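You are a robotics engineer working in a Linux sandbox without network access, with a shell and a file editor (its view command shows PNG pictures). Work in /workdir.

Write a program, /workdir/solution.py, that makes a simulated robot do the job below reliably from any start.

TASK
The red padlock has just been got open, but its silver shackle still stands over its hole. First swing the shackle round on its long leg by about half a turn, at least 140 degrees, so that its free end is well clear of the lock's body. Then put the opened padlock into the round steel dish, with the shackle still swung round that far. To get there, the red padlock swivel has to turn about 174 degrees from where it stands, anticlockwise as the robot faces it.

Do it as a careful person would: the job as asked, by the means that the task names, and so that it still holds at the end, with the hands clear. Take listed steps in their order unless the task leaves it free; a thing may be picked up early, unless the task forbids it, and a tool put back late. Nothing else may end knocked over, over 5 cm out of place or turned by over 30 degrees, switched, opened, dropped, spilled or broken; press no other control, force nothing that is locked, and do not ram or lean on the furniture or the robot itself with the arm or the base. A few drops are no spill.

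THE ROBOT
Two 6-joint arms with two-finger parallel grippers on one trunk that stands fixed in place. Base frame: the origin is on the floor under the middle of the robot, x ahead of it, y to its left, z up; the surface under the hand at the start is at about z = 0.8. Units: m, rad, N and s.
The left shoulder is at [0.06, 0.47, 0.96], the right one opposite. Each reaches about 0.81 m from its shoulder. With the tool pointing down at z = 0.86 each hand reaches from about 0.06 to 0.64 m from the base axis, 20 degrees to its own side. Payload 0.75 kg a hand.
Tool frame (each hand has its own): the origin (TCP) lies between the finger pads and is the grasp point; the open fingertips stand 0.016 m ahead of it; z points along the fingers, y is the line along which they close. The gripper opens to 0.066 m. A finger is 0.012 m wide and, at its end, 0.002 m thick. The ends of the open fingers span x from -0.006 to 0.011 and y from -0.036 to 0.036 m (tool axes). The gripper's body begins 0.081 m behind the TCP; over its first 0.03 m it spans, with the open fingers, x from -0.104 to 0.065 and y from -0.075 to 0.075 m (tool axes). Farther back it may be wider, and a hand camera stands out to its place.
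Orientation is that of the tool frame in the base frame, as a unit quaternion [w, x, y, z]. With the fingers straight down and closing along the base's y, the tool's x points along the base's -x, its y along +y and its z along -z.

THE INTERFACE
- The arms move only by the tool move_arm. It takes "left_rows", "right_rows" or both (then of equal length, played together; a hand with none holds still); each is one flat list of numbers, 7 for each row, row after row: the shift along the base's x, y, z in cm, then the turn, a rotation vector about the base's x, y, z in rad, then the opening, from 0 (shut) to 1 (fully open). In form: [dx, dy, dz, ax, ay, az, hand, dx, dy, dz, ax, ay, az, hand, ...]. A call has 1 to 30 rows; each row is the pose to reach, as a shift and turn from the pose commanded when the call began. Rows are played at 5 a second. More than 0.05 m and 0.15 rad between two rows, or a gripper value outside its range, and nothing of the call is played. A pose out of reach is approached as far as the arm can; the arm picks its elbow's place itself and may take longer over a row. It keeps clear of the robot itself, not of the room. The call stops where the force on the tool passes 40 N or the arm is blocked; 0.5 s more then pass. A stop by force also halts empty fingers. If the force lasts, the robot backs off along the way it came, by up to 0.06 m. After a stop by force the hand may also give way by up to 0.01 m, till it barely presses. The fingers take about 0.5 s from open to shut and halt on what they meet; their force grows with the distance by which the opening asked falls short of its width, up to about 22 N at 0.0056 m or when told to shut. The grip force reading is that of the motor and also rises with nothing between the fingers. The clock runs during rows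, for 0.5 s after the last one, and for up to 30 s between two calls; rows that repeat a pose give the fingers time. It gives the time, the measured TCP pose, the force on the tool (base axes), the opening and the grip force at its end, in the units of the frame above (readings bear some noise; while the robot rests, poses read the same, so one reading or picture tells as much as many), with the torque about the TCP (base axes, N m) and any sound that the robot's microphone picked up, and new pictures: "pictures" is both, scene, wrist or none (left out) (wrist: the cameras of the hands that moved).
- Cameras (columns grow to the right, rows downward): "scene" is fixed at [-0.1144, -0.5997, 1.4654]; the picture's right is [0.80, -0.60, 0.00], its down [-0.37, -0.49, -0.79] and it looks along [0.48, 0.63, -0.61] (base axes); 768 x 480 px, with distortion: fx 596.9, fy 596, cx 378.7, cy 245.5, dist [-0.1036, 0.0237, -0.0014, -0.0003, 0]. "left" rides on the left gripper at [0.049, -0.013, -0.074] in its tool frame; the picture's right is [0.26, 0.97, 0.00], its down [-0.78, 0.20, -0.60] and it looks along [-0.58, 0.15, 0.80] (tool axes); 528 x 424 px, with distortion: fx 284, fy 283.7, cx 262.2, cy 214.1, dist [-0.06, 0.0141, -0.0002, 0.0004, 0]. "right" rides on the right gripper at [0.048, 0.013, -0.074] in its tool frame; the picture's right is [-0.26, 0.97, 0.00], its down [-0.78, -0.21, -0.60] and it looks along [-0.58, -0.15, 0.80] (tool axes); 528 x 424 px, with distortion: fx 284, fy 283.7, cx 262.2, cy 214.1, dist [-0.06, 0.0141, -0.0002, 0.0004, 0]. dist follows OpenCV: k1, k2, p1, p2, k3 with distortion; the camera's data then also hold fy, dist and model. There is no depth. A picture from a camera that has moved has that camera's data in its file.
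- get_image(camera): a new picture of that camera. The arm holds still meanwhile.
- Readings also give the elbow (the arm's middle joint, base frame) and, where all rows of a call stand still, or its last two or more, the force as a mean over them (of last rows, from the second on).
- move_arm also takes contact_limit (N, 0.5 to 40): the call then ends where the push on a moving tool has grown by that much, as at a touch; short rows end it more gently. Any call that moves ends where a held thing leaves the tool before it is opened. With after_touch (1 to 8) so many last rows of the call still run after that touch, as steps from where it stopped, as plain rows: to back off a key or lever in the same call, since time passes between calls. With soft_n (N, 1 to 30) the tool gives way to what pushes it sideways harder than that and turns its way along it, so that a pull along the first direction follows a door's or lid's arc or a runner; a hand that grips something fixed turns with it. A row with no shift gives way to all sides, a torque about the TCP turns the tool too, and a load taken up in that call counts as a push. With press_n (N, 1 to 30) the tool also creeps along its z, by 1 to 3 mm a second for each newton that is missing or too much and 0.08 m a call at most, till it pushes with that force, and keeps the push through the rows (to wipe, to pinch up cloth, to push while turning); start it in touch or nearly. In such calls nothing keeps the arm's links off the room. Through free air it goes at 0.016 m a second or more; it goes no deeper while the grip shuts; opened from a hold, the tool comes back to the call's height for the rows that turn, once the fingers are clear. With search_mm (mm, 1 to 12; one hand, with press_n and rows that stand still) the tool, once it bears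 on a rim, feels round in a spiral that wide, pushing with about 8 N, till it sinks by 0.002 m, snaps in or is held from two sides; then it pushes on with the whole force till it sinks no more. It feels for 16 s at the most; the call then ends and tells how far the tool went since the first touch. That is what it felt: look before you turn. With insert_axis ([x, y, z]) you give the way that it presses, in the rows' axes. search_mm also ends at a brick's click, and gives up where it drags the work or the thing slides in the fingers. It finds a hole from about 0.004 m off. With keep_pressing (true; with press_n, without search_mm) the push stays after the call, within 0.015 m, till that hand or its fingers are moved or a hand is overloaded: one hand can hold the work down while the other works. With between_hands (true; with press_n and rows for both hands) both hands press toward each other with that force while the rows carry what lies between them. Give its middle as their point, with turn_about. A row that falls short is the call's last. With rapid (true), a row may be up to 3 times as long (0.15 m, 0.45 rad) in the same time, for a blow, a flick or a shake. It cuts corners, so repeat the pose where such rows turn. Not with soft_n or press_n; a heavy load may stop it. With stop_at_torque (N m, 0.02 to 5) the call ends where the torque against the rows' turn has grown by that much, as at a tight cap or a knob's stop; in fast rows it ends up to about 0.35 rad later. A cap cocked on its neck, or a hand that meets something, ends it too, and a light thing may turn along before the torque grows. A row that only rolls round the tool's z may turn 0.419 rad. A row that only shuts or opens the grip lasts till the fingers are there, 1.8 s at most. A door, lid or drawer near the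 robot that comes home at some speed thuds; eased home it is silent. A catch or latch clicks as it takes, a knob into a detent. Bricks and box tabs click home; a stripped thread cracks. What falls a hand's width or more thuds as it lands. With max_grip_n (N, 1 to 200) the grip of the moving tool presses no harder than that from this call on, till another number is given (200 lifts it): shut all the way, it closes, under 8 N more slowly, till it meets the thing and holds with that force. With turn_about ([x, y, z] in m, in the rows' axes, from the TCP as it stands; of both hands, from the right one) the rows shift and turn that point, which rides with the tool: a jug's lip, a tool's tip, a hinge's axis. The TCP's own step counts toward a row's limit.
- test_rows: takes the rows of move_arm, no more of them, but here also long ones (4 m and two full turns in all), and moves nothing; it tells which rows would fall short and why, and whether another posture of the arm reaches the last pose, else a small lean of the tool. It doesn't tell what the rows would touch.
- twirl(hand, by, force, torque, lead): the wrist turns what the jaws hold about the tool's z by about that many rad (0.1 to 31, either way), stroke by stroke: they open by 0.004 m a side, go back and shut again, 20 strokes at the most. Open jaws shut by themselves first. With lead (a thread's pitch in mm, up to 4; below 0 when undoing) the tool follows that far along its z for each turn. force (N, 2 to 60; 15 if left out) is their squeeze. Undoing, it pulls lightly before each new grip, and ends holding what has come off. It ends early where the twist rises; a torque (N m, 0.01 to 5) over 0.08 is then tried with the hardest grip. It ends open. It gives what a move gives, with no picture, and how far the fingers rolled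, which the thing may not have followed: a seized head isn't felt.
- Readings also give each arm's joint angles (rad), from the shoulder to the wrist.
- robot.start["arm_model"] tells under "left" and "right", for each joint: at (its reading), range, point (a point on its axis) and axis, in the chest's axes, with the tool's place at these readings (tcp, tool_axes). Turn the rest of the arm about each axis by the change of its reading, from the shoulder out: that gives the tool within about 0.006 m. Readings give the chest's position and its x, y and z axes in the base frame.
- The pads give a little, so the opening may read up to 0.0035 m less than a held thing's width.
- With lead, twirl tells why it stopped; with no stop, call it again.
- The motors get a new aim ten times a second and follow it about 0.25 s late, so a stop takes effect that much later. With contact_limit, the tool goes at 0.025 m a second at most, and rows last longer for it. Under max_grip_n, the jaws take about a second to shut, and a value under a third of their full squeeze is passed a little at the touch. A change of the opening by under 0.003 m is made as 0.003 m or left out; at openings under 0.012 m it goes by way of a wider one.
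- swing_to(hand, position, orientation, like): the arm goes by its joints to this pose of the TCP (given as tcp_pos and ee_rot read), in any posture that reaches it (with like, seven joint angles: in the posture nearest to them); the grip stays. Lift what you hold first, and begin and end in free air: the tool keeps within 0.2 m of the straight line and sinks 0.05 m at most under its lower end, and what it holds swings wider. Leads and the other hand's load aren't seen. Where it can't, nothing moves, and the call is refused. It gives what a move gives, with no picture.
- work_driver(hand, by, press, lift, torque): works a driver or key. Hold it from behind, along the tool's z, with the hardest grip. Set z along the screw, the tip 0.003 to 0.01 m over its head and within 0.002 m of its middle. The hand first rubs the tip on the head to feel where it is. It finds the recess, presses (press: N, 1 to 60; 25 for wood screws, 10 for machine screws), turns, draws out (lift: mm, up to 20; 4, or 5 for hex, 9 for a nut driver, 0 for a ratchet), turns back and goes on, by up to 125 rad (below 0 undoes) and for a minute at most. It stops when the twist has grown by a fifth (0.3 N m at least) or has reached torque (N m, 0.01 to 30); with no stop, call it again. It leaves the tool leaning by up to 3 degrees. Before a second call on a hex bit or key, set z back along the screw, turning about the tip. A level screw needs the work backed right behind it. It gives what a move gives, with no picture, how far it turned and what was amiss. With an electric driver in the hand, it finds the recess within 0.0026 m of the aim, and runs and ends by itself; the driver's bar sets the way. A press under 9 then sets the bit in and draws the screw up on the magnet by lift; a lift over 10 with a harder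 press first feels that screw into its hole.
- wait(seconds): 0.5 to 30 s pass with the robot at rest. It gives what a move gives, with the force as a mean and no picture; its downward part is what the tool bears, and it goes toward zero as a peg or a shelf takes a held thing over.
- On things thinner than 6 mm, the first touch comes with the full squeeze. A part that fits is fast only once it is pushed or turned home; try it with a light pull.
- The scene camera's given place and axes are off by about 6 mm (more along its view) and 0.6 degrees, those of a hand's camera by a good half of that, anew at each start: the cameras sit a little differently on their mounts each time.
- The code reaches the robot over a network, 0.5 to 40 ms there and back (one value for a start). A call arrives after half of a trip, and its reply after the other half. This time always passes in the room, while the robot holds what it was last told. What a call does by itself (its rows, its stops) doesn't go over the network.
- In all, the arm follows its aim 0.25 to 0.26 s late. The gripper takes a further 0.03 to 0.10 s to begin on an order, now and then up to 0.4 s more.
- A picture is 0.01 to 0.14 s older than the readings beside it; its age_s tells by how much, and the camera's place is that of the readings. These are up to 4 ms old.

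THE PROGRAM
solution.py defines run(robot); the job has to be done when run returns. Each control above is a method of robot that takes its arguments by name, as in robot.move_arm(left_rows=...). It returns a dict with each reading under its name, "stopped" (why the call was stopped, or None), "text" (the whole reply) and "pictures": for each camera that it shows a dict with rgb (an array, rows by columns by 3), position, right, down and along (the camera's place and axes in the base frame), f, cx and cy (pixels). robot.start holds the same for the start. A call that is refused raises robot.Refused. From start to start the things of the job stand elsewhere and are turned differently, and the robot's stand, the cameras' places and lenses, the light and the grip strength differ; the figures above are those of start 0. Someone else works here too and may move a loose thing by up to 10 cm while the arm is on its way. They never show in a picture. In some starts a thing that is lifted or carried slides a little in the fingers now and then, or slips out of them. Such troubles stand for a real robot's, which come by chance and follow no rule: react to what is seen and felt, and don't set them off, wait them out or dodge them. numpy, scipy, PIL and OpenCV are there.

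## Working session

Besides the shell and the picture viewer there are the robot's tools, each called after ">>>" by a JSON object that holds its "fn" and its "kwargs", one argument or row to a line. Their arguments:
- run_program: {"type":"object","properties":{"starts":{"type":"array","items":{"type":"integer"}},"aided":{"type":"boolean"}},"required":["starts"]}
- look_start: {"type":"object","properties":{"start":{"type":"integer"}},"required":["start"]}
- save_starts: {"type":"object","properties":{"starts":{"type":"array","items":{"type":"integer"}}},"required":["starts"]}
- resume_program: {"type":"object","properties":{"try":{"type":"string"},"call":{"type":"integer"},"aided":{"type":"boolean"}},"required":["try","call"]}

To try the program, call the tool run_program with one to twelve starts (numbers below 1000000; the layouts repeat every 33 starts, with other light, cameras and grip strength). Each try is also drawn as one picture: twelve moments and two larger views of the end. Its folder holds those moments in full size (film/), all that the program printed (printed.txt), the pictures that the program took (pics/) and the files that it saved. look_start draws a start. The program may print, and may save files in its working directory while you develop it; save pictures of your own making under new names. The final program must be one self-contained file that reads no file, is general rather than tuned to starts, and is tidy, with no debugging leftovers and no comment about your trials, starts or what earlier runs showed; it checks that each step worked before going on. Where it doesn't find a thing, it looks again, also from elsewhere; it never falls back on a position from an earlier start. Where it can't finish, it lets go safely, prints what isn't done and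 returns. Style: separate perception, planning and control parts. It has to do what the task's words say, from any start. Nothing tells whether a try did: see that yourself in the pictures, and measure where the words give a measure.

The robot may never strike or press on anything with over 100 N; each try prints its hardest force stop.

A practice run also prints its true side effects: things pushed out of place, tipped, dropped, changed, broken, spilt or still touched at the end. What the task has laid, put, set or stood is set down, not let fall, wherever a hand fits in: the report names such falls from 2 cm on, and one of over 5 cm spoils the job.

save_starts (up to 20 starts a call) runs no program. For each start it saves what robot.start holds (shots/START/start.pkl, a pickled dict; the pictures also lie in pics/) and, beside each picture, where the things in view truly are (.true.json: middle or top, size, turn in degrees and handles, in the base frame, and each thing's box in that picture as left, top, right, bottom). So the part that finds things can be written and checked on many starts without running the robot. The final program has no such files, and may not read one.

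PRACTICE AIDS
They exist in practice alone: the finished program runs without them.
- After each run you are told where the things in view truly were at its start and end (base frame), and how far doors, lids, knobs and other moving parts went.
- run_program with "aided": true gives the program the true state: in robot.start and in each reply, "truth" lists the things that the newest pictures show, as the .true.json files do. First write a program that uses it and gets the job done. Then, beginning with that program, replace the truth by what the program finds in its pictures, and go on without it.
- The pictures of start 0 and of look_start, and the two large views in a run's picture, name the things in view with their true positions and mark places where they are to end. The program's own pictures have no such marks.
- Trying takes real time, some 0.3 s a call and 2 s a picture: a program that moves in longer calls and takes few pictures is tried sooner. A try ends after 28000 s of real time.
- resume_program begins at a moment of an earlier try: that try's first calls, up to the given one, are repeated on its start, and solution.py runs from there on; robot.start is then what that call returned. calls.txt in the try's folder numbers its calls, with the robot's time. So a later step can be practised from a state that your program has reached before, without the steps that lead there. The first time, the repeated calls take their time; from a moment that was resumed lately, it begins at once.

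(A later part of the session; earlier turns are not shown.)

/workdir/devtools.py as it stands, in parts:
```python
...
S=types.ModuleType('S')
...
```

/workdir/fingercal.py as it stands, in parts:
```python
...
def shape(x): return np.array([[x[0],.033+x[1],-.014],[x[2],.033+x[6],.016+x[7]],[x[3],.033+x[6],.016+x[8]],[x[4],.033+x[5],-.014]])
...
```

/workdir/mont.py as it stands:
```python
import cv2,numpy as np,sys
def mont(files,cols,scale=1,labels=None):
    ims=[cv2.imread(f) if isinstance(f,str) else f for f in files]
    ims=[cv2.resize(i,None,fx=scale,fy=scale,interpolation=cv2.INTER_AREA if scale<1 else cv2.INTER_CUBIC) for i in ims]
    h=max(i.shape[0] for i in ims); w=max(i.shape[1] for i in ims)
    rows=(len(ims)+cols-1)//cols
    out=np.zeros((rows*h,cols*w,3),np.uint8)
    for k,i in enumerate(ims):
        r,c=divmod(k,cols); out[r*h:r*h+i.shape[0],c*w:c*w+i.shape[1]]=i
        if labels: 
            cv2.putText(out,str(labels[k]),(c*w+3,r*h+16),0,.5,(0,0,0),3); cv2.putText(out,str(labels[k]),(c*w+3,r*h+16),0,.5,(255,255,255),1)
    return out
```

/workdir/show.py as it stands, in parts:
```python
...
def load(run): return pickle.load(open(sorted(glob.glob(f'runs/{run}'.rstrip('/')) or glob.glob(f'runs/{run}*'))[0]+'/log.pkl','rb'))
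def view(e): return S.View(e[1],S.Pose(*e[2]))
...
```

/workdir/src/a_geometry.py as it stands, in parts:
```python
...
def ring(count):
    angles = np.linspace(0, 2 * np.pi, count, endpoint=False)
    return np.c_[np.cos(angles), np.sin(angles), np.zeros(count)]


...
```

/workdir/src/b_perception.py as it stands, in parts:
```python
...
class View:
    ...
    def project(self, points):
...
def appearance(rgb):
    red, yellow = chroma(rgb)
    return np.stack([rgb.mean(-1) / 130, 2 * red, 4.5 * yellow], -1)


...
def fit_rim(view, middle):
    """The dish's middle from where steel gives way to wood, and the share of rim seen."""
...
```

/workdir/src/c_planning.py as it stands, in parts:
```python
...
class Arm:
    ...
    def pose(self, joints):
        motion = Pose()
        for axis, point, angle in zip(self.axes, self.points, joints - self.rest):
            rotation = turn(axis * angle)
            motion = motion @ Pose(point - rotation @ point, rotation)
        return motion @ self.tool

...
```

```bash
cd /workdir; cat src/e_job.py src/z_dev.py
```

```text
# ----------------------------------------------------------------------------------------
# The job
# ----------------------------------------------------------------------------------------

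ROUNDS = 14
NO_DISH = np.array([9.0, 9.0, BENCH_Z])


class Job:
    def __init__(self, robot):
        self.robot, readings = robot, dict(robot.start)
        self.hands = {side: Hand(robot, side, readings) for side in SIDES}
        self.arms = {side: hand.arm for side, hand in self.hands.items()}
        self.views = [View(picture) for picture in robot.start['pictures'].values()]
        self.dish = NO_DISH
        self.state = 'the shackle is not swung round and the lock is not in the dish'

    # Looking

    def scene(self):
        self.views.append(View(self.robot.get_image(camera='scene')['pictures']['scene']))
        return self.views[-1]

    def park(self, side):
        hand = self.hands[side]
        if np.linalg.norm(hand.pose.p - parked(side).p) > 0.03:
            hand.travel(parked(side), self.dish)

    def overviews(self):
        """Views of the bench, from more and more places."""
        yield self.scene()
        for side in SIDES:
            self.park(side)
        yield self.scene()
        for side, pose in lookouts():
            self.park(OTHER[side])
            self.hands[side].travel(pose, self.dish)
            self.views.append(self.hands[side].look())
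            yield self.views[-1]

    def find_dish(self):
        for view in self.overviews():
            dish = find_dish(view)
            if dish is not None:
                self.dish = dish
                return
        raise Setback('the dish is nowhere to be seen')

    def find_lock(self):
        for view in self.overviews():
            for place in red_places(view)[:2]:
                tools = {side: hand.pose for side, hand in self.hands.items()}
                plan = plan_look(self.arms, tools, place)
                if plan is not NO_PLAN:
                    hand = self.take_turn(plan.side, WIDE_GAP)
                    hand.travel(plan.pose, self.dish)
                    self.views.append(hand.look())
                    lock = find_lying_lock(self.views[-1])
                    if lock:
                        return lock
        raise Setback('the red padlock is nowhere to be seen')

    def take_turn(self, side, gap):
        self.park(OTHER[side])
        self.hands[side].set_gap(gap)
        return self.hands[side]

    def spots(self):
        return free_spots(self.views, self.dish)

    # Picking up

    def pick(self, lock):
        """Take the lock by its sides; gives the hand that has it."""
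        plan = GraspChooser(self.arms, lock.swing, self.dish, self.spots()).grasp_for(lock.pose)
        if plan is NO_PLAN:
            raise Setback('no hand can get at the lock')
        hand = self.take_turn(plan.side, plan.gap)
        hand.travel((upright(lock.pose) @ plan.pose).backed(LOOK_DISTANCE), self.dish)
        lock = self.follow_lock(hand, lock, 0.025)
        for _ in range(3):
            for distance in (0.045, 0.022):
                hand.go((upright(lock.pose) @ plan.pose).backed(distance))
                lock = self.follow_lock(hand, lock)
            hand.settle((upright(lock.pose) @ plan.pose).backed(0.02), SLOW)
            for press in (0.002, 0.004):
                hand.go((upright(lock.pose) @ plan.pose).raised(-press), SLOW, touching=True)
                lock = self.follow_lock(hand, lock)
                between = lock._replace(pose=hand.pose.inverse() @ lock.pose)
                off = between.pose.p - GRIP_POINT
                if np.abs(off[:2]).max() < 0.0045 and off[2] < 0.002:
                    return self.lift(hand, between)
        raise Setback("the fingers don't get round the lock")

    def follow_lock(self, hand, last, allowed=0.012):
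        lock = follow_lying_lock(hand.look(), last)
        if (not lock or np.linalg.norm(lock.pose.p - last.pose.p) > allowed
                or abs(wrapped(lock.pose.heading - last.pose.heading)) > 20 * DEG):
            raise Setback('the lock is not where it was')
        return lock

    def lift(self, hand, between):
        hand.set_gap(0)
        if not hand.grips_lock():
            hand.set_gap(NARROW_GAP)
            raise Setback('the fingers missed the lock')
        hand.held = between
        hand.go(hand.pose.raised(0.02), SLOW)
        hand.look_at_held()
        return hand

    # Swinging

    def swing(self, holder):
        """Push the held lock's shackle round, if the way it is held allows that."""
        plan = plan_station(self.arms, holder.side, holder.held, self.dish, self.spots())
        if plan is NO_PLAN:
            return
        pusher = self.hands[OTHER[holder.side]]
        pusher.set_gap(0)
        holder.travel(plan.pose, self.dish)
        holder.look_at_held()
        depth, end = PUSH_X, SWING_AIM - PUSH_LEAD
        for _ in range(4):
            if is_swung(holder.held) or not (is_firm(holder.held) and frees_shackle(holder.held)):
                break
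            before = unwound(holder.held.swing)
            self.push(holder, pusher, depth, end)
            holder.look_at_held()
            short = SWING_AIM - unwound(holder.held.swing)
            if short > 45 * DEG or unwound(holder.held.swing) < before + 3 * DEG:
                depth = max(depth - 0.004, HALF_LENGTH + 0.006)
            if short <= 45 * DEG:
                end = min(end + 0.8 * short, SWING_AIM)
        self.park(pusher.side)

    def push(self, holder, pusher, depth, end):
        """One stroke of the shut fingers round the long leg, from behind the short one."""
        lock = holder.held._replace(pose=holder.pose @ holder.held.pose)
        tip = np.array([PUSH_STANDOFF + 0.005, -pusher.mount.p[1], -0.005])
        view_pose = pusher_at(upright(lock.pose), tip)
        if np.linalg.norm(pusher.pose.p - view_pose.p) > 0.06:
            pusher.travel(view_pose.backed(0.04), self.dish)
        pusher.go(view_pose)
        pose = find_end_face(pusher.look(), lock.pose)
        if not pose:
            raise Setback("the pushing hand doesn't see the lock's end")
        start = min(unwound(lock.swing) - 60 * DEG, end - 45 * DEG)
        pusher.settle(pusher_on_arc(pose, PUSH_STANDOFF - 0.01, start))
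        pusher.settle(pusher_on_arc(pose, depth, start), SLOW, 0.003)
        dev_tip(holder, pusher, pose)
        angles = np.linspace(start, end, int((end - start) / (5 * DEG)) + 1)[1:]
        for part in np.array_split(angles, int(np.ceil(len(angles) / 12))):
            pusher.follow([pusher_on_arc(pose, depth, angle) for angle in part])
        pusher.go(pusher_on_arc(pose, PUSH_STANDOFF + 0.01, end - 15 * DEG), SLOW)

    # Laying down

    def lay_in_dish(self, hand):
        """Gives the lock as it lies there, or None if this hand doesn't reach the dish."""
        dish = find_dish(self.scene())
        self.dish = self.dish if dish is None else dish
        for _ in range(4):
            plan = plan_placing(hand.arm, hand.held, self.dish)
            if plan is NO_PLAN or not is_swung(hand.held, SWING_LEAST):
                return None
            hand.travel(plan.pose.raised(DISH_HEIGHT - DISH_FLOOR_HEIGHT + 0.016), self.dish)
            dish = find_dish(hand.look_at_held())
            if dish is None:
                raise Setback('the dish is not where it was')
            moved, self.dish = np.linalg.norm(dish - self.dish), dish
            if moved < 0.03:
                lock = hand.pose @ hand.held.pose
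                plan = plan_touchdown(hand.arm, hand.held, dish, lock.heading, dish, SWUNG_MIDDLE)
                if plan.cost < np.inf:
                    return self.lay_down(hand, plan.pose)
        return None

    def lay_aside(self, hand):
        """Lay the lock on the bench, ready for a better grasp."""
        plan = plan_relay(self.arms, hand.side, hand.held, self.dish, self.spots())
        if plan is NO_PLAN:
            raise Setback('there is no room to lay the lock down')
        hand.travel(plan.pose.raised(0.025), self.dish)
        return self.lay_down(hand, plan.pose)

    def lay_down(self, hand, tool):
        hand.settle(tool.raised(hand.pose.p[2] - tool.p[2]), SLOW, 0.003)
        hand.go(tool.raised(0.012), SLOW)
        hand.go(tool.raised(-0.005), SLOW, touching=True)
        lock = hand.held._replace(pose=hand.pose @ hand.held.pose)
        hand.set_gap(NARROW_GAP)
        hand.go(tool.backed(0.06), SLOW)
        return follow_lying_lock(hand.look(), lock)

    # The whole

    def advance(self, lock):
        """Take the lock once and get as far as that grasp allows; gives how it lies then."""
        hand = self.pick(lock)
        if is_firm(hand.held) and not is_swung(hand.held):
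            self.swing(hand)
        if is_firm(hand.held) and is_swung(hand.held):
            lock = self.lay_in_dish(hand)
        return self.lay_aside(hand) if hand.held else lock

    def let_go(self):
        """Lay down what is held and take the hands off the bench."""
        for hand in sorted(self.hands.values(), key=lambda hand: bool(hand.held)):
            if hand.held and hand.grips_lock():
                self.park(OTHER[hand.side])
                self.lay_aside(hand)
            elif hand.pose.p[2] < BENCH_Z + 0.12:
                hand.held = None
                hand.go(hand.pose.backed(0.06).raised(0.02), SLOW)

    def finish(self):
        lock = None
        for _ in range(ROUNDS):
            try:
                if not lock:
                    self.let_go()
                    self.find_dish()
                    lock = self.find_lock()
                swung, placed = is_swung(lock, SWING_LEAST), is_in_dish(lock, self.dish)
                self.state = ' and '.join(['the shackle is not swung round'] * (not swung)
                                          + ['the lock is not in the dish'] * (not placed))
                if not self.state:
                    break
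                lock = self.advance(lock)
            except Setback as setback:
                print(f'Looking again, as {setback}.')
                lock = None
        self.let_go()
        for side in SIDES:
            self.park(side)


def run(robot):
    job = Job(robot)
    try:
        job.finish()
    except Setback as setback:
        print(f'Stopping, as {setback}.')
    print(f'Not done: {job.state}.' if job.state else 'Done: the opened padlock lies in the dish.')


# ---- dev tail ----
import pickle as _pickle, time as _time, traceback as _tb
np.set_printoptions(precision=4, suppress=True, linewidth=200)
_log = []
def _f(s):
    if s is None: return 'None'
    if isinstance(s, Sighting):
        return f'p{(s.pose.p*1000).round(1)} x{s.pose.R[:,0].round(2)} z{s.pose.R[:,2].round(2)} phi {s.swing/DEG:.0f} b {s.body:.2f} w {s.wire:.2f}'
    if isinstance(s, Plan): return f'cost {s.cost:.1f} {s.side} {s.gap} ' + _f(s.pose)
    if isinstance(s, Pose): return f'p{(s.p*1000).round(1)} x{s.R[:,0].round(2)} z{s.R[:,2].round(2)}'
    return str(s)
_depth = [0]
def _wrap(name, keep=True):
    fn = globals()[name]
    def w(*a, **k):
        _depth[0] += 1; t0 = _time.process_time()
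        try: r = fn(*a, **k)
        finally: _depth[0] -= 1
        if not _depth[0]:
            print(f'   [{len(_log)}] {name}: {_f(r)} ({_time.process_time()-t0:.1f}s)')
            if keep:
                v = a[0]; flat = lambda s: (s.pose.p, s.pose.R, s.swing, s.body, s.wire) if isinstance(s, Sighting) else (s.p, s.R) if isinstance(s, Pose) else s
                _log.append((name, v.picture, (v.pose.p, v.pose.R), [flat(x) for x in a[1:]], flat(r)))
        return r
    globals()[name] = w
_vi = View.__init__
def _vinit(s, picture, pose=None): _vi(s, picture, pose); s.picture = picture
View.__init__ = _vinit
for _n in ['find_lying_lock', 'follow_lying_lock', 'find_held_lock', 'find_end_face', 'find_dish', 'red_places']: _wrap(_n)
for _n in ['plan_look', 'plan_station', 'plan_placing', 'plan_relay']: _wrap(_n, False)
_gi = GraspChooser.__init__
def _ginit(s, *a):
    _depth[0] += 1
    try: _gi(s, *a)
    finally: _depth[0] -= 1
GraspChooser.__init__ = _ginit
_gf = GraspChooser.grasp_for
def _gfor(s, *a):
    r = _gf(s, *a)
    if not _depth[0]: print('   grasp', _f(r))
    return r
GraspChooser.grasp_for = _gfor
_fo = Hand.follow
def _follow(s, path, touching=False):
    who = [f.name for f in _tb.extract_stack()[-5:-1] if f.name not in ('go', 'finish', 'run', '_run', 'w')]
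    try: _fo(s, path, touching)
    finally:
        r = s.readings; T = path[-1]; N = s.pose; tr = r.get('truth') or []
        tr = tr['things'] if isinstance(tr, dict) else tr
        print(f"{r['t']:.0f} {'/'.join(who[-2:])} {s.side} n{len(path)} p{(N.p*1000).round()} err{((N.p-T.p)*1000).round(1)}{(turn_between(T.R,N.R)/DEG).round(1)} F{np.round(r[s.side+'_ft_force'])} gap {s.gap} {r['stopped'] or ''}")
Hand.follow = _follow
def dev_tip(holder, pusher, pose):
    v = holder.look(); rel = holder.held.pose @ pose.inverse() @ pusher.pose
    _log.append(('tip', v.picture, (holder.mount.p, holder.mount.R), [(holder.held.pose.p, holder.held.pose.R, *holder.held[1:])], (rel.p, rel.R)))
    print('   lateral', ((holder.pose @ holder.held.pose).inverse() @ pose.p * 1000).round(1))
_run = run
def run(robot):
    import builtins, io
    buf = io.StringIO(); real = builtins.print
    def both(*a):
        real(*a, file=buf)
        if str(a[0])[:4] in ('Look', 'Stop', 'Not ', 'Done'): real(*a)
    globals()['print'] = both
    try: _run(robot)
    finally: _pickle.dump(_log, open('log.pkl', 'wb')); open('trace.txt', 'w').write(buf.getvalue())
```

```bash
cd /workdir; cat t9.py show.py devtools.py redo.py; ls runs; ls runs/012_start8; cat runs/012_start8/trace.txt | head -120
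```

```text
from show import *
ims=[];lab=[]
for run in sorted(glob.glob('runs/01[012]_*')):
    n=0
    for i,e in enumerate(load(run[5:]+'/')):
        if e[0]=='find_dish' and e[1]['rgb'].shape[1]<600 and n<2:
            n+=1; ims.append(tile(e,330)); lab.append(f'{run[5:]} {i} {e[4] is not None}')
cv2.imwrite('v/a.png',mont(ims,4,1,lab))
from devtools import *
import sys
def load(run): return pickle.load(open(sorted(glob.glob(f'runs/{run}'.rstrip('/')) or glob.glob(f'runs/{run}*'))[0]+'/log.pkl','rb'))
def view(e): return S.View(e[1],S.Pose(*e[2]))
def sight(x): return S.Sighting(S.Pose(x[0],x[1]),*x[2:])
def tile(e,size=220):
    v=view(e); r=e[4]; n=e[0]
    if n in('find_dish','red_places') or r is None:
        im=e[1]['rgb'][...,::-1].copy()
        if n=='find_dish' and r is not None:
            for u in v.project(r+[0,0,.028]+.073*S.ring(40)): cv2.circle(im,(int(np.clip(u[0],-9,2000)),int(np.clip(u[1],-9,2000))),3,(0,0,255),-1)
        if n=='red_places':
            for p in r: cv2.circle(im,tuple(int(t) for t in v.project(p)),25,(255,0,0),3)
        return cv2.resize(im,None,fx=size/im.shape[1],fy=size/im.shape[1],interpolation=cv2.INTER_AREA)
    if n=='find_end_face': return draw(v,S.Pose(*r),0,size,S.END_FACE)
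    if n=='tip':
        L=sight(e[3][0]); T=S.Pose(*r); im=e[1]['rgb'][...,::-1].copy(); im=cv2.resize(im,None,fx=3,fy=3,interpolation=cv2.INTER_CUBIC)
        for k in(-10,-5,0,5,10): cv2.circle(im,tuple(int(t) for t in 3*v.project(T@(S.FINGERTIP+[0,0,k/1000]))+1),4,(0,0,255) if k else (0,255,0),-1)
        c=int(3*v.project(L.pose.p)[0]); return cv2.resize(im[:600,max(c-300,0):max(c-300,0)+600],(size,size),interpolation=cv2.INTER_AREA)
    return draw(v,S.Pose(r[0],r[1]),r[2],size)
if __name__=='__main__':
    log=load(sys.argv[1]); idx=[int(a) for a in sys.argv[2:]] or range(len(log)); size=220 if len(idx)>12 else 330 if len(idx)>6 else 440
    cv2.imwrite('v/a.png',mont([tile(log[i],size) for i in idx],1320//size,1,[f'{i} {log[i][0][:12]}'+(' NONE' if log[i][4] is None else '') for i in idx]))
import types,glob,pickle,json,numpy as np,cv2,time
np.set_printoptions(precision=4,suppress=True,linewidth=170)
S=types.ModuleType('S')
exec(compile(''.join(open(f).read() for f in sorted(glob.glob('src/[a-e]_*.py'))),'solution_src','exec'),S.__dict__)
from mont import mont
def tool_pose(r,h):
    q=r[h+'_ee_rot']; return S.Pose(r[h+'_tcp_pos'],S.Rotation.from_quat([*q[1:],q[0]]).as_matrix())
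def draw(v,pose,phi,size=300,shape=None,half=None):
    X,_=S.outline(v,pose,S.BODY if shape is None else shape); c=v.project(pose@np.array([.012,0,0])); im=(255*(v.rgb[...,::-1]/255)**.7).astype(np.uint8)
    half=half or .06*v.pixels_per_metre(pose.p); scale=size/2/half
    A=np.array([[scale,0,scale*(half-c[0])],[0,scale,scale*(half-c[1])]]); im=cv2.warpAffine(im,A,(size,size),flags=cv2.INTER_CUBIC)
    for P,col in((X,(255,255,0)),(S.shackle(phi or 0),(0,0,255)),(S.shackle(phi or 0)[:1],(0,255,0)),(S.KEY,(255,0,255))):
        for u in v.project(pose@P): cv2.circle(im,tuple(int(round(t)) for t in A@np.r_[u,1]),3 if len(P)==1 else 1,col,-1)
    return im
def start(s): return pickle.load(open(f'shots/{s}/start.pkl','rb'))
def true(s,name):
    for c in['scene','left','right']:
        for t in json.load(open(f'shots/{s}/pics/000_{c}.true.json'))['things']:
            if t['name']==name: return t
# re-run the current perception on a run's logged pictures, chaining the results
from show import *
def f(s): return 'None' if s is None else f'p{(s.pose.p*1000).round(1)} x{s.pose.R[:,0].round(2)} z{s.pose.R[:,2].round(2)} phi {s.swing/S.DEG:.0f} b {s.body:.2f} w {s.wire:.2f}'
ims=[];lab=[]
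for run in sys.argv[1:]:
    run,_,idx=run.partition(':'); log=load(run)
    for i,e in enumerate(log):
        if idx and str(i) not in idx.split(','): continue
        if 'lock' not in e[0]: continue
        v=view(e); r=getattr(S,e[0])(v,*[sight(a) for a in e[3]]); print(run,i,e[0][:11],f(r),'| was',None if e[4] is None else '%.0f'%(e[4][2]/S.DEG))
        ims.append(tile((e[0],e[1],e[2],e[3],None if r is None else (r.pose.p,r.pose.R,*r[1:])))); lab.append(f'{run} {i}')
cv2.imwrite('v/a.png',mont(ims[:30],6,1,lab))
003_start1
004_start1
005_start1
006_start1
007_start1
008_start5
009_start5
009_start9
010_start5
011_start1
011_start12
011_start14
011_start3
011_start4
011_start9
012_start10
012_start2
012_start3
012_start4
012_start6
012_start7
012_start8
012_start9
calls.txt
film
film.png
log.pkl
pics
printed.txt
solution.py
trace.txt
   [0] find_dish: [ 0.3562 -0.273   0.814 ] (0.0s)
   [1] red_places: [array([0.4856, 0.051 , 0.8075])] (0.0s)
   [2] plan_look: cost 0.8 left None p[428.3  51.  912.7] x[-0.87  0.   -0.5 ] z[ 0.5  -0.   -0.87] (0.0s)
2 park/travel right n8 p[ 299. -361. 1074.] err[-1.  -0.8  3.6][ 0.2 -0.   0.1] F[10.  6.  4.] gap 0.066 
5 find_lock/travel left n7 p[426.  55. 906.] err[-2.1  3.7 -6.5][ 0.6  0.2 -0.3] F[ 2. -5.  6.] gap 0.066 
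   [2] find_lying_lock: p[486.8  59.3 797.4] x[-1.    0.01  0.07] z[0.07 0.   1.  ] phi -7 b 0.86 w 0.90 (0.2s)
   grasp cost 5.5 left 0.064 p[-0.4  0.  10.2] x[ 0.97  0.   -0.26] z[-0.26  0.   -0.97]
7 pick/travel left n6 p[469.  61. 892.] err[-2.4  1.3 -3.8][-0.4  0.7 -0.2] F[-20.  21.  -4.] gap 0.066 
   [3] follow_lying_lock: p[483.6  51.9 805.2] x[-1.    0.03  0.05] z[0.05 0.04 1.  ] phi 1 b 0.84 w 1.02 (0.1s)
8 advance/pick left n2 p[473.  55. 855.] err[-1.9  0.5 -4.1][ 0.5  0.4 -0. ] F[ 5. -4.  6.] gap 0.066 
   [4] follow_lying_lock: p[487.6  53.7 804.8] x[-1.    0.03  0.09] z[0.09 0.02 1.  ] phi -8 b 0.79 w 0.97 (0.1s)
10 advance/pick left n2 p[484.  54. 839.] err[-1.2 -0.5  2.5][-0.2 -0.1 -0.2] F[-21.  22.  -0.] gap 0.066 
   [5] follow_lying_lock: p[488.7  53.8 805.6] x[-1.    0.03  0.08] z[0.08 0.03 1.  ] phi -10 b 0.79 w 0.99 (0.1s)
11 pick/settle left n1 p[490.  51. 838.] err[ 4.  -4.2  2.4][-1.  -0.8 -0. ] F[-4.  3.  3.] gap 0.066 
12 pick/settle left n1 p[484.  58. 830.] err[-2.6  3.3 -5.2][ 0.6  0.6 -0. ] F[ 20. -22.  -5.] gap 0.066 
13 pick/settle left n1 p[488.  53. 838.] err[ 2.1 -1.5  2.6][-0.5 -0.4  0. ] F[-2.  2. -7.] gap 0.066 
14 advance/pick left n4 p[491.  53. 818.] err[ 1.5 -1.5  4.3][-0.6 -0.5  0. ] F[-10.   9.   4.] gap 0.066 
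   [6] follow_lying_lock: p[489.9  54.9 806.2] x[-1.    0.02  0.09] z[0.09 0.02 1.  ] phi -12 b 0.84 w 0.97 (0.1s)
17 pick/lift left n3 p[492.  54. 836.] err[ 0.6  0.4 -1.6][0.5 0.4 0.2] F[ -2.   2. -11.] gap 0.0371 
   [7] find_held_lock: p[ 4.   0.5 11. ] x[ 0.96  0.01 -0.28] z[-0.28 -0.01 -0.96] phi -11 b 0.67 w 0.97 (0.2s)
   [8] plan_station: cost 0.9 None None p[370.4   8.1 858.5] x[ 0.01 -0.92  0.4 ] z[ 0.01 -0.4  -0.92] (0.1s)
24 swing/travel left n21 p[372.   7. 864.] err[ 2.1 -1.1  5.1][ 1.8 -0.5 -0.2] F[ 16. -19.  -5.] gap 0.0371 
   [8] find_held_lock: p[ 4.1  0.4 10.9] x[ 0.96  0.   -0.28] z[-0.28 -0.01 -0.96] phi -13 b 0.77 w 0.97 (0.2s)
29 push/travel right n19 p[ 356. -105.  931.] err[-3.1 -0.6 -4. ][-0.3  2.2  0.5] F[-9. -7.  1.] gap 0.0 
30 swing/push right n2 p[360. -73. 910.] err[0.4 0.6 0.6][ 0.  -0.7  0.2] F[-9. -8.  4.] gap 0.0 
   [9] find_end_face: p[364.2  -2.7 852.7] x[-0.01 -0.78  0.62] z[0.   0.62 0.78] (0.2s)
32 push/settle right n2 p[353. -76. 882.] err[-4.9 -1.9 -3.2][-0.6  0.4 -0.1] F[1. 0. 5.] gap 0.0 
32 push/settle right n1 p[356. -74. 885.] err[-1.8 -0.4  0.3][0.  0.4 0.5] F[-9. -6.  4.] gap 0.0 
34 push/settle right n4 p[358. -55. 868.] err[-0.7 -1.5 -0.4][-0.1  0.1  0.1] F[ -8. -10.   4.] gap 0.0 
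   lateral [-0.9 -7.1 -4.3]
37 swing/push right n11 p[373. -44. 878.] err[-0.2  0.  -2.6][-0.5  0.   0.2] F[-11.  -8.   3.] gap 0.0 
40 swing/push right n11 p[370. -31. 892.] err[ 1.  -0.2 -5.2][0.  0.5 0. ] F[ 1. -1. -8.] gap 0.0 
43 swing/push right n11 p[349. -24. 907.] err[-0.4  1.8  2.7][ 0.4 -0.3  0. ] F[12. 10. -6.] gap 0.0 
46 swing/push right n10 p[332. -32. 898.] err[ 0.  -0.1  1.6][ 0.3 -0.2  0.1] F[11. 10. -6.] gap 0.0 
48 swing/push right n6 p[337. -64. 930.] err[1.2 1.6 1.9][ 0.2 -0.3  0.2] F[10. 10. -6.] gap 0.0 
   [11] find_held_lock: p[ 4.2  0.4 10.8] x[ 0.96  0.   -0.28] z[-0.28 -0.02 -0.96] phi 162 b 0.79 w 0.97 (0.2s)
53 park/travel right n19 p[ 303. -358. 1078.] err[2.9 1.5 7.6][ 1.6 -2.4  0.2] F[ 2.  0. -7.] gap 0.0 
   [12] find_dish: [ 0.3562 -0.2733  0.814 ] (0.0s)
   [13] plan_placing: cost inf None None None (0.0s)
   [13] plan_relay: cost 0.5 None None p[370.9  -0.2 819. ] x[-0.96 -0.01 -0.28] z[ 0.28 -0.02 -0.96] (0.3s)
57 lay_aside/travel left n17 p[368.   3. 833.] err[ -3.    2.8 -11.2][-0.7  1.2 -1.1] F[ 3. -5.  4.] gap 0.0371 
58 lay_down/settle left n2 p[369.   2. 829.] err[-1.6  2.5 -3.6][ 0.6  0.3 -0.5] F[-11.  23.  -0.] gap 0.0371 
59 lay_down/settle left n1 p[370.   0. 831.] err[-1.3  0.3 -2. ][ 0.6  0.1 -0. ] F[-7. 11.  2.] gap 0.0371 
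60 lay_aside/lay_down left n1 p[370.  -0. 830.] err[-0.8  0.1 -1.2][-0.7 -0.3 -0.3] F[ 13. -24.  -6.] gap 0.0371 
61 lay_aside/lay_down left n2 p[372.  -2. 818.] err[ 1.  -1.7  4.4][-0.9 -0.6 -0.5] F[-4.  6.  6.] gap 0.0371 
65 lay_aside/lay_down left n8 p[348.  -3. 878.] err[-6.3 -3.8  2. ][-1.1  1.5 -0. ] F[-1.  4. -9.] gap 0.05 
   [13] follow_lying_lock: p[366.   -3.2 804.9] x[-1.    0.05  0.07] z[0.07 0.   1.  ] phi 164 b 0.70 w 0.99 (0.1s)
   grasp cost 0.3 right 0.064 p[-0.4  0.  10.2] x[ 0.97  0.   -0.26] z[-0.26  0.   -0.97]
69 park/travel left n14 p[ 302.  359. 1086.] err[ 1.7 -0.9 15.7][-1.5 -0.8 -0.1] F[ 2. -2. -8.] gap 0.05 
74 pick/travel right n14 p[343.  -4. 891.] err[ -7.1  -2.5 -12.2][-1.  0. -0.] F[-10. -19.  -2.] gap 0.0638 
   [14] follow_lying_lock: p[373.8 -16.6 805.5] x[-1.    0.03  0.01] z[0.01 0.01 1.  ] phi 174 b 0.69 w 0.99 (0.1s)
76 advance/pick right n2 p[358. -13. 852.] err[-5.2  2.5 -7.1][0.2 0.1 0.4] F[1. 4. 5.] gap 0.0638 
   [15] follow_lying_lock: p[374.3 -15.6 805.4] x[-1.    0.02  0.01] z[0.01 0.02 1.  ] phi 171 b 0.63 w 0.98 (0.1s)
76 advance/pick right n1 p[370. -15. 838.] err[ 0.6 -0.6  1.1][0.1 0.  0. ] F[-11. -16.   2.] gap 0.0638 
   [16] follow_lying_lock: p[374.7 -15.2 804.7] x[-1.    0.03  0.02] z[0.02 0.03 1.  ] phi 168 b 0.64 w 0.83 (0.1s)
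78 pick/settle right n1 p[370. -14. 834.] err[-0.1  0.6 -0.2][ 0.3 -0.1  0.1] F[-11. -18.   2.] gap 0.0638 
79 advance/pick right n3 p[374. -13. 817.] err[-0.7  1.6  3.8][ 0.2 -0.1  0.1] F[-11. -17.   8.] gap 0.0643 
   [17] follow_lying_lock: p[375.3 -14.5 804.9] x[-1.    0.03  0.04] z[0.04 0.04 1.  ] phi 165 b 0.61 w 0.92 (0.1s)
82 pick/lift right n3 p[377. -12. 831.] err[ 0.   0.3 -6.1][-0.6  0.2  0.2] F[ 0.  1. -9.] gap 0.037 
   [18] find_held_lock: p[ 3.5 -0.3 10.5] x[ 0.96  0.   -0.28] z[-0.28  0.02 -0.96] phi 162 b 0.76 w 0.82 (0.2s)
   [19] find_dish: [ 0.3567 -0.2736  0.814 ] (0.0s)
   [20] plan_placing: cost 0.0 None None p[ 355.9 -261.5  832.6] x[ 0.89 -0.37 -0.28] z[-0.26  0.09 -0.96] (0.0s)
93 lay_in_dish/travel right n48 p[ 361. -260.  881.] err[5.1 1.2 4.6][-0.6  1.6  0.5] F[2. 1. 5.] gap 0.037 
   [20] find_held_lock: p[ 3.6 -0.3 10.1] x[ 0.96  0.01 -0.27] z[-0.27  0.01 -0.96] phi 168 b 0.63 w 0.58 (0.2s)
   [21] find_dish: None (0.0s)
Looking again, as the dish is not where it was.
   [22] plan_relay: cost 0.1 None None p[370.4   0.7 818.2] x[-0.68 -0.68 -0.27] z[ 0.19  0.2  -0.96] (0.2s)
102 lay_aside/travel right n36 p[362.   0. 828.] err[ -8.6  -0.2 -14.9][0.2 0.8 1. ] F[2. 2. 4.] gap 0.037 
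103 lay_down/settle right n2 p[371.   1. 828.] err[ 0.3  0.1 -0.1][0.1 0.3 0.2] F[-10. -15.   1.] gap 0.037 
104 lay_aside/lay_down right n1 p[372.   0. 832.] err[ 2.  -0.4  2.3][-0.1 -0.4 -0.1] F[ 4.  6. -8.] gap 0.037 
105 lay_aside/lay_down right n3 p[370.   1. 816.] err[-0.4  0.5  2.7][ 0.6  0.2 -0.4] F[ 3.  3. 11.] gap 0.037 
110 lay_aside/lay_down right n8 p[360. -14. 879.] err[ 1.2 -3.   3.2][-0.  -0.1 -0.5] F[ 3.  5. -6.] gap 0.05 
   [22] follow_lying_lock: p[369.5  -1.5 802.6] x[-0.73 -0.68  0.05] z[-0.01  0.08  1.  ] phi 165 b 0.90 w 0.81 (0.1s)
   [23] find_dish: [ 0.3565 -0.2735  0.814 ] (0.0s)
   [24] red_places: [array([0.3617, 0.0028, 0.8075])] (0.0s)
   [25] plan_look: cost 0.3 right None p[349.1  -9.8 926. ] x[-0.7  -0.7  -0.17] z[ 0.12  0.12 -0.98] (0.0s)
114 find_lock/travel right n5 p[348.  -7. 927.] err[-1.1  2.8  0.9][0.8 0.4 0.2] F[ -9. -18.  -2.] gap 0.064 
   [25] find_lying_lock: p[368.9  -3.5 803.4] x[-0.74 -0.68 -0.02] z[-0.04  0.02  1.  ] phi 167 b 0.80 w 1.05 (0.2s)
   grasp cost 0.1 right 0.064 p[-0.4  0.  10.2] x[ 0.97  0.   -0.26] z[-0.26  0.   -0.97]
115 pick/travel right n4 p[349. -16. 900.] err[1.  1.7 0.3][ 0.5 -0.1 -0.1] F[11. 19. -1.] gap 0.064 
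   [26] follow_lying_lock: p[370.2  -2.3 802.6] x[-0.74 -0.67  0.04] z[-0.01  0.07  1.  ] phi 173 b 0.91 w 0.95 (0.1s)
117 advance/pick right n3 p[361.  -6. 856.] err[-0.5  0.3 -0.6][-0.2 -0.1  0.3] F[-10. -16.   0.] gap 0.064 
   [27] follow_lying_lock: p[371.   -1.1 803. ] x[-0.73 -0.68  0.03] z[-0.01  0.06  1.  ] phi 172 b 0.83 w 0.98 (0.1s)
118 advance/pick right n2 p[366.  -5. 832.] err[-0.9 -1.7 -2.7][-0.4  0.1 -0.3] F[-2. -2.  5.] gap 0.064 
   [28] follow_lying_lock: p[371.2  -0.6 803.1] x[-0.73 -0.68  0.03] z[-0.    0.05  1.  ] phi 168 b 0.93 w 0.94 (0.1s)
119 pick/settle right n1 p[368.  -0. 834.] err[0.9 1.9 0.9][ 0.5 -0.   0.2] F[ -7. -11.   4.] gap 0.064 
120 pick/settle right n1 p[368.  -3. 832.] err[-0.1 -0.3 -1.2][ 0.1  0.1 -0.1] F[2. 4. 3.] gap 0.064 
121 advance/pick right n3 p[371.  -0. 816.] err[-0.5 -0.3  4.7][ 0.3 -0.1  0.1] F[-12. -17.   7.] gap 0.064 
   [29] follow_lying_lock: p[370.8   0.  803.8] x[-0.73 -0.68  0.05] z[0.01 0.06 1.  ] phi 161 b 0.81 w 0.82 (0.1s)
122 advance/pick right n1 p[371.   0. 816.] err[ 0.2 -0.7  5.8][ 0.3 -0.2  0. ] F[ -8. -12.   8.] gap 0.0638 
   [30] follow_lying_lock: p[370.8  -0.1 803.7] x[-0.73 -0.68  0.04] z[0.01 0.05 1.  ] phi 162 b 0.80 w 0.80 (0.1s)
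125 pick/lift right n3 p[369.  -1. 831.] err[-0.1 -3.5 -4.1][-0.5  0.6 -0. ] F[ -1.   0. -10.] gap 0.0372 
   [31] find_held_lock: p[ 2.9 -0.3 10.3] x[ 0.96  0.   -0.28] z[-0.28  0.   -0.96] phi 163 b 0.73 w 0.88 (0.2s)
   [32] find_dish: [ 0.3566 -0.2738  0.814 ] (0.0s)
   [33] plan_placing: cost 0.0 None None p[ 345.9 -278.8  832.2] x[-0.    0.96 -0.28] z[ 0.   -0.28 -0.96] (0.0s)
133 lay_in_dish/travel right n31 p[ 351. -277.  882.] err[5.1 2.1 6.1][-1.3 -1.7 -0.1] F[-0.  1.  4.] gap 0.0372 
   [33] find_held_lock: p[ 2.9 -0.3 10.5] x[ 0.97 -0.   -0.26] z[-0.26  0.01 -0.97] phi 163 b 0.57 w 0.57 (0.2s)
   [34] find_dish: None (0.0s)
Looking again, as the dish is not where it was.
   [35] plan_relay: cost 0.1 None None p[369.9   0.2 818.4] x[-0.69 -0.68 -0.26] z[ 0.18  0.19 -0.97] (0.2s)
141 lay_aside/travel right n31 p[368.  -2. 839.] err[-2.3 -2.5 -4.3][0.6 1.  0.5] F[3. 2. 4.] gap 0.0372 
142 lay_down/settle right n1 p[370.  -1. 837.] err[-0.4 -1.3 -1.7][-0.3  0.4 -0. ] F[-10. -17.  -1.] gap 0.0372 
143 lay_aside/lay_down right n1 p[370.   0. 831.] err[0.4 0.3 0.9][-0.1  0.1 -0. ] F[2. 3. 5.] gap 0.0372 
144 lay_aside/lay_down right n3 p[370.   1. 816.] err[0.5 0.9 2.5][ 0.1 -0.1  0. ] F[3. 4. 9.] gap 0.0372 
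149 lay_aside/lay_down right n8 p[361. -12. 878.] err[ 2.1 -0.2  1.9][ 0.4 -0.3 -0.4] F[11. 17. -5.] gap 0.0502 
   [35] follow_lying_lock: p[370.3  -0.3 802.4] x[-0.71 -0.7   0.03] z[-0.02  0.07  1.  ] phi 165 b 0.86 w 0.73 (0.1s)
   [36] find_dish: [ 0.3564 -0.2734  0.814 ] (0.0s)
   [37] red_places: [array([0.3624, 0.0039, 0.8075])] (0.0s)
   [38] plan_look: cost 0.3 right None p[349.8  -8.7 926. ] x[-0.7  -0.7  -0.17] z[ 0.12  0.12 -0.98] (0.0s)
153 find_lock/travel right n5 p[350.  -7. 928.] err[0.2 1.8 1.9][ 0.5  0.  -0.1] F[ -8. -14.  -2.] gap 0.0642 
   [38] find_lying_lock: p[369.5  -2.8 803.4] x[-0.72 -0.7  -0.03] z[-0.05  0.01  1.  ] phi 177 b 0.77 w 0.99 (0.2s)
   grasp cost 0.1 right 0.064 p[-0.4  0.  10.2] x[ 0.97  0.   -0.26] z[-0.26  0.   -0.97]
154 pick/travel right n4 p[349. -18. 901.] err[0.1 0.4 1.1][ 0.1 -0.1 -0.1] F[11. 18. -0.] gap 0.0642 
   [39] follow_lying_lock: p[370.8  -1.3 802.9] x[-0.72 -0.69  0.04] z[-0.02  0.07  1.  ] phi 175 b 0.89 w 1.01 (0.1s)
156 advance/pick right n3 p[367.  -9. 856.] err[ 5.5 -3.8 -1. ][-0.1 -0.1 -0. ] F[-10. -16.  -1.] gap 0.0642 
   [40] follow_lying_lock: p[371.4  -0.  802.9] x[-0.71 -0.7   0.03] z[-0.02  0.05  1.  ] phi 164 b 0.87 w 0.80 (0.1s)
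157 advance/pick right n2 p[367.  -3. 833.] err[-0.2 -0.8 -1.8][ 0.2 -0.  -0.3] F[-1. -2.  5.] gap 0.0642 
   [41] follow_lying_lock: p[371.3   0.7 803.5] x[-0.71 -0.7   0.04] z[0.   0.05 1.  ] phi 168 b 0.90 w 0.92 (0.1s)
158 pick/settle right n1 p[367.  -2. 832.] err[-1.2 -1.  -0.8][-0.2  0.3  0. ] F[-11. -16.   1.] gap 0.0642 
159 advance/pick right n3 p[372.   3. 816.] err[0.  1.2 4.2][0.1 0.  0.3] F[-12. -18.   7.] gap 0.0641 
```

```bash
cd /workdir; python t9.py
```

```text
(no output)
```

View /workdir/v/a.png

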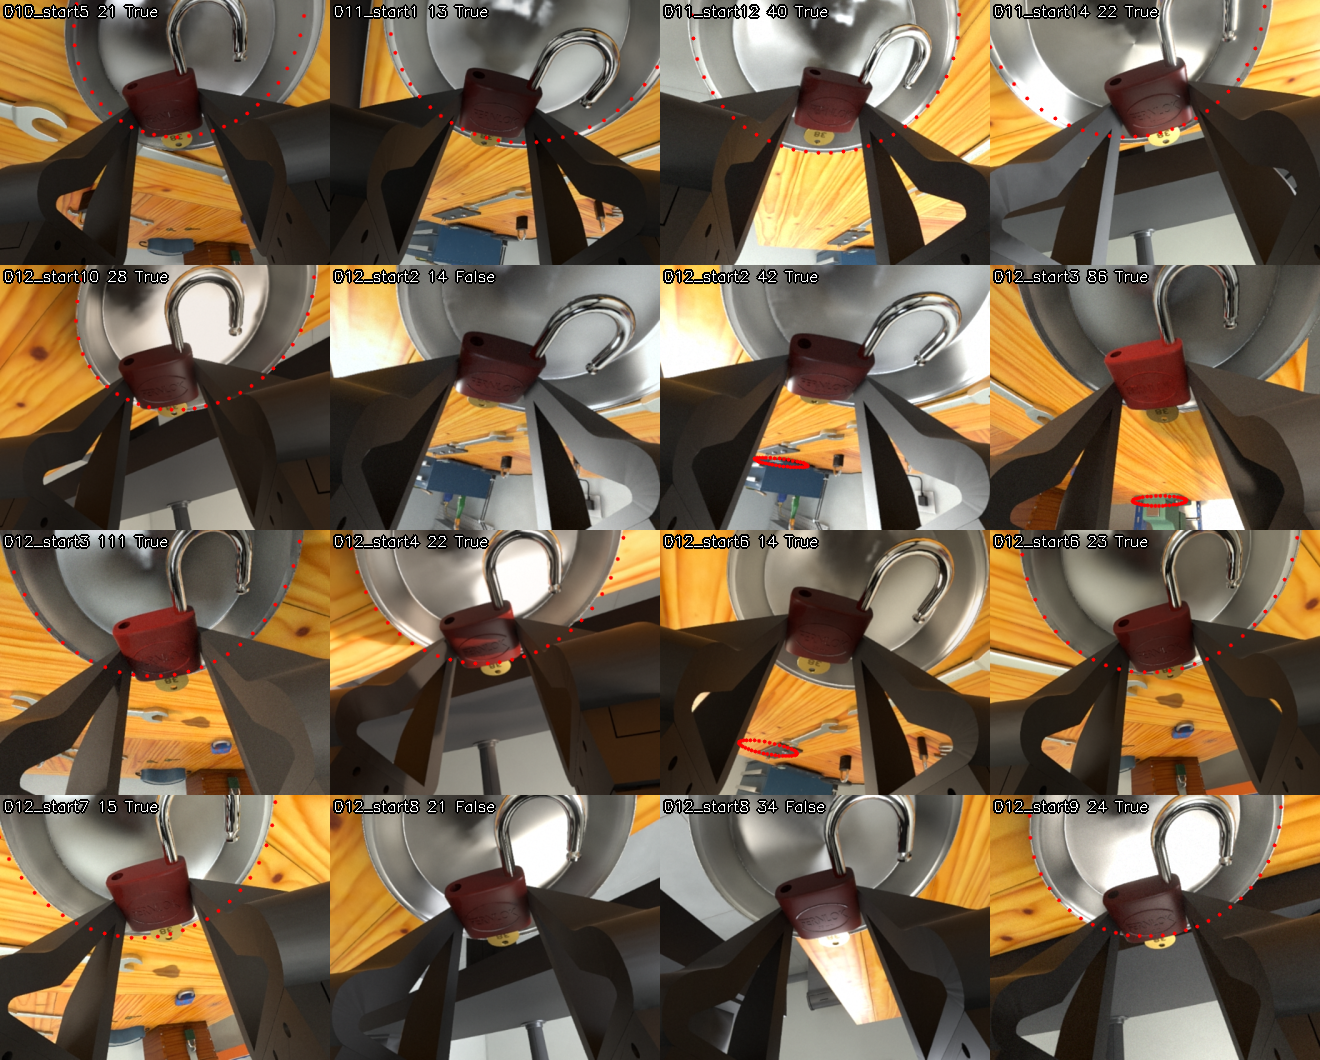

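```bash
cd /workdir; cat > t10.py <<'EOF'
from show import *
from itertools import product
def edge_field(view, blur):
    looks = cv2.GaussianBlur(np.float32(S.appearance(view.rgb)), (0, 0), 0.8)
    gx, gy = (cv2.Sobel(looks, -1, *order) / 8 for order in ((1, 0), (0, 1)))
    field = np.dstack([(gx * gx - gy * gy).sum(-1), (2 * gx * gy).sum(-1)])
    field /= (gx * gx + gy * gy).sum(-1, keepdims=True) + 0.025 ** 2
    return cv2.GaussianBlur(field, (0, 0), blur)
def score(view, field, middles, circle):
    px = view.project(middles[:, None] + circle)
    t = np.roll(px, 1, 1) - np.roll(px, -1, 1); t = (t[..., 0] + 1j * t[..., 1]) ** 2; t /= -np.abs(t) - 1e-9
    f = cv2.remap(field, np.float32(px), None, cv2.INTER_LINEAR)
    return (f[..., 0] * t.real + f[..., 1] * t.imag)
def cases():
    for run in sorted(glob.glob('runs/01[0-9]_*')):
        n=0; last=None
        for i,e in enumerate(load(run[5:]+'/')):
            if e[0]=='find_dish':
                if e[1]['rgb'].shape[1]>600: last=e[4] if e[4] is not None else last
                elif n<3: n+=1; yield run[5:],i,e,last
if __name__=='__main__':
    rs=np.arange(.04,.085,.0005); zs=np.arange(-.045,.006,.001); tot=0; k=0
    for run,i,e,last in cases():
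        if e[4] is None or np.linalg.norm(e[4]-last)>.04: continue
        v=view(e); m,sh=S.fit_rim(v,e[4]+[0,0,.028]); F=edge_field(v,.7)
        print(run,i,(m*1000).round(1),round(sh,2),((m-last)*1000).round(1),((v.pose.p-m)*1000).round())
        if sh<.33: continue
        tot=tot+np.array([score(v,F,m+np.c_[0*zs,0*zs,zs],r*S.ring(120)).mean(1) for r in rs]); k+=1
    tot/=k; im=cv2.applyColorMap(np.uint8(np.clip(tot.T[::-1]/tot.max(),0,1)*255),cv2.COLORMAP_JET); im=cv2.resize(im,None,fx=10,fy=10,interpolation=cv2.INTER_NEAREST)
    for r in range(40,85,5): cv2.putText(im,str(r),((r-40)*20,500),0,.5,(255,255,255))
    for z in range(-45,6,5): cv2.putText(im,str(z),(0,(5-z)*10+10),0,.5,(255,255,255))
    print(tot.max(),k); cv2.imwrite('v/a.png',im)
EOF
python t10.py
```

```text
010_start5 21 [ 364.7 -219.9  846.4] 0.42 [-6.   5.5 44.4] [-36. -48.  98.]
011_start1 13 [283.9 -97.3 847.9] 0.38 [-5.7 -0.1 33.9] [-41.  51.  83.]
011_start12 40 [364.8 -44.  842.1] 0.35 [-12.5  -0.6  28.1] [-15.  59.  94.]
011_start14 22 [ 379.3 -145.7  847.8] 0.33 [ 3.7 18.7 33.8] [ 58. -12.  88.]
012_start10 28 [ 336.7 -348.   842.9] 0.29 [-5.4 -6.8 28.9] [ 76. -20.  97.]
012_start2 51 [373.3 -73.  844.6] 0.43 [ 1.6  7.1 30.6] [-41. -51.  93.]
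012_start3 111 [ 370.2 -191.2  844.7] 0.38 [-7.4 -7.8 30.7] [-38. -12.  93.]
012_start4 22 [ 323.3 -193.6  839.6] 0.29 [ 6.  -1.1 25.6] [62. -2. 99.]
012_start6 23 [343.5 -92.2 844.2] 0.39 [-1.1 -1.  30.2] [-37. -44.  93.]
012_start7 15 [ 366.1 -201.9  839.1] 0.36 [  3.1 -10.2  25.1] [-42. -29. 100.]
012_start9 24 [ 271.3 -258.4  842.9] 0.35 [-4.4  3.2 28.9] [73. -4. 94.]
0.3753239211531987 9
```

View /workdir/v/a.png

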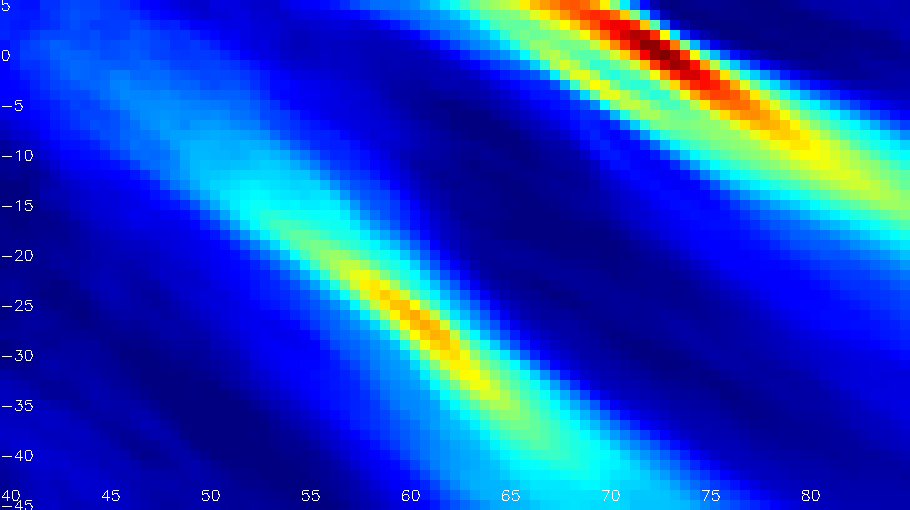

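```bash
cd /workdir; cat > t11.py <<'EOF'
from t10 import *
import sys
BL=float(sys.argv[1]) if len(sys.argv)>1 else 2.5
def near(view, floor):
    field = edge_field(view, BL)
    across, up = np.arange(-36, 37, 2) / 1000, np.arange(-9, 10, 3) / 1000
    middles = floor + np.array(list(product(across, across, up)))
    s = sum(score(view, field, middles, r * S.ring(60) + [0, 0, z]).mean(1) for r, z in ((.073, .028), (.061, 0)))
    k = s.argmax(); far = np.linalg.norm((middles - middles[k])[:, :2], axis=1) > .01
    return middles[k], s[k], s[far].max()
ims=[];lab=[]
for run,i,e,last in cases():
    v=view(e); t=time.time(); m,s,s2=near(v,last); print(run,i,((m-last)*1000).round(),round(s,2),round(s2,2),'old',None if e[4] is None else ((e[4]-last)*1000).round(), round(time.time()-t,2))
    im=e[1]['rgb'][...,::-1].copy()
    for r,z in((.073,.028),(.061,0)):
        for u in v.project(m+[0,0,z]+r*S.ring(60)): cv2.circle(im,tuple(int(np.clip(t,-9,2000)) for t in u),2,(0,0,255),-1)
    ims.append(im[:300]); lab.append(f'{run} {i} {s:.2f}')
cv2.imwrite('v/a.png',mont([cv2.resize(i,None,fx=.625,fy=.625,interpolation=cv2.INTER_AREA) for i in ims],4,1,lab))
neg=[]
for run in sorted(glob.glob('runs/01[0-9]_*')):
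    n=0
    for i,e in enumerate(load(run[5:]+'/')):
        if e[0]=='follow_lying_lock' and n<2:
            n+=1; v=view(e); p=v.pose.p+[.03,.03,0]; p[2]=.814; neg.append(near(v,p)[1])
print(np.round(neg,2))
EOF
python t11.py
```

```text
010_start5 21 [18. 12. -3.] 0.33 0.31 old [-6.  6.  0.] 0.16
011_start1 13 [-6.  0.  6.] 0.54 0.42 old [-6. -0.  0.] 0.14
011_start12 40 [-12.   0.   0.] 0.52 0.37 old [-12.  -1.   0.] 0.13
011_start14 22 [ 2. 18.  6.] 0.43 0.34 old [ 4. 19.  0.] 0.13
012_start10 28 [ -2. -10.  -3.] 0.54 0.46 old [-5. -7.  0.] 0.13
012_start2 14 [ 6. 16.  0.] 0.43 0.4 old None 0.14
012_start2 42 [ 6. 16.  0.] 0.47 0.42 old [ 146. -436.    0.] 0.14
012_start2 51 [0. 6. 3.] 0.44 0.31 old [2. 7. 0.] 0.14
012_start3 86 [-8. -8.  3.] 0.37 0.3 old [277. 400.   0.] 0.14
012_start3 111 [-8. -8.  3.] 0.59 0.4 old [-7. -8.  0.] 0.14
012_start4 22 [ 6.  0. -3.] 0.5 0.45 old [ 6. -1.  0.] 0.13
012_start6 14 [  6. -12.   3.] 0.6 0.44 old [ 109. -431.    0.] 0.14
012_start6 23 [-2. -2.  3.] 0.51 0.39 old [-1. -1.  0.] 0.13
012_start7 15 [  4. -10.  -3.] 0.47 0.31 old [  3. -10.   0.] 0.13
012_start8 21 [6. 2. 0.] 0.53 0.44 old None 0.19
012_start8 34 [4. 0. 3.] 0.48 0.36 old None 0.13
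012_start8 46 [4. 0. 3.] 0.47 0.39 old None 0.13
012_start9 24 [-6.  4.  0.] 0.62 0.5 old [-4.  3.  0.] 0.13
[0.13 0.17 0.19 0.17 0.2  0.2  0.2  0.2  0.3  0.29 0.19 0.21 0.19 0.2  0.28 0.25 0.18 0.16 0.2  0.19 0.21 0.22 0.17 0.18 0.18 0.18]
```

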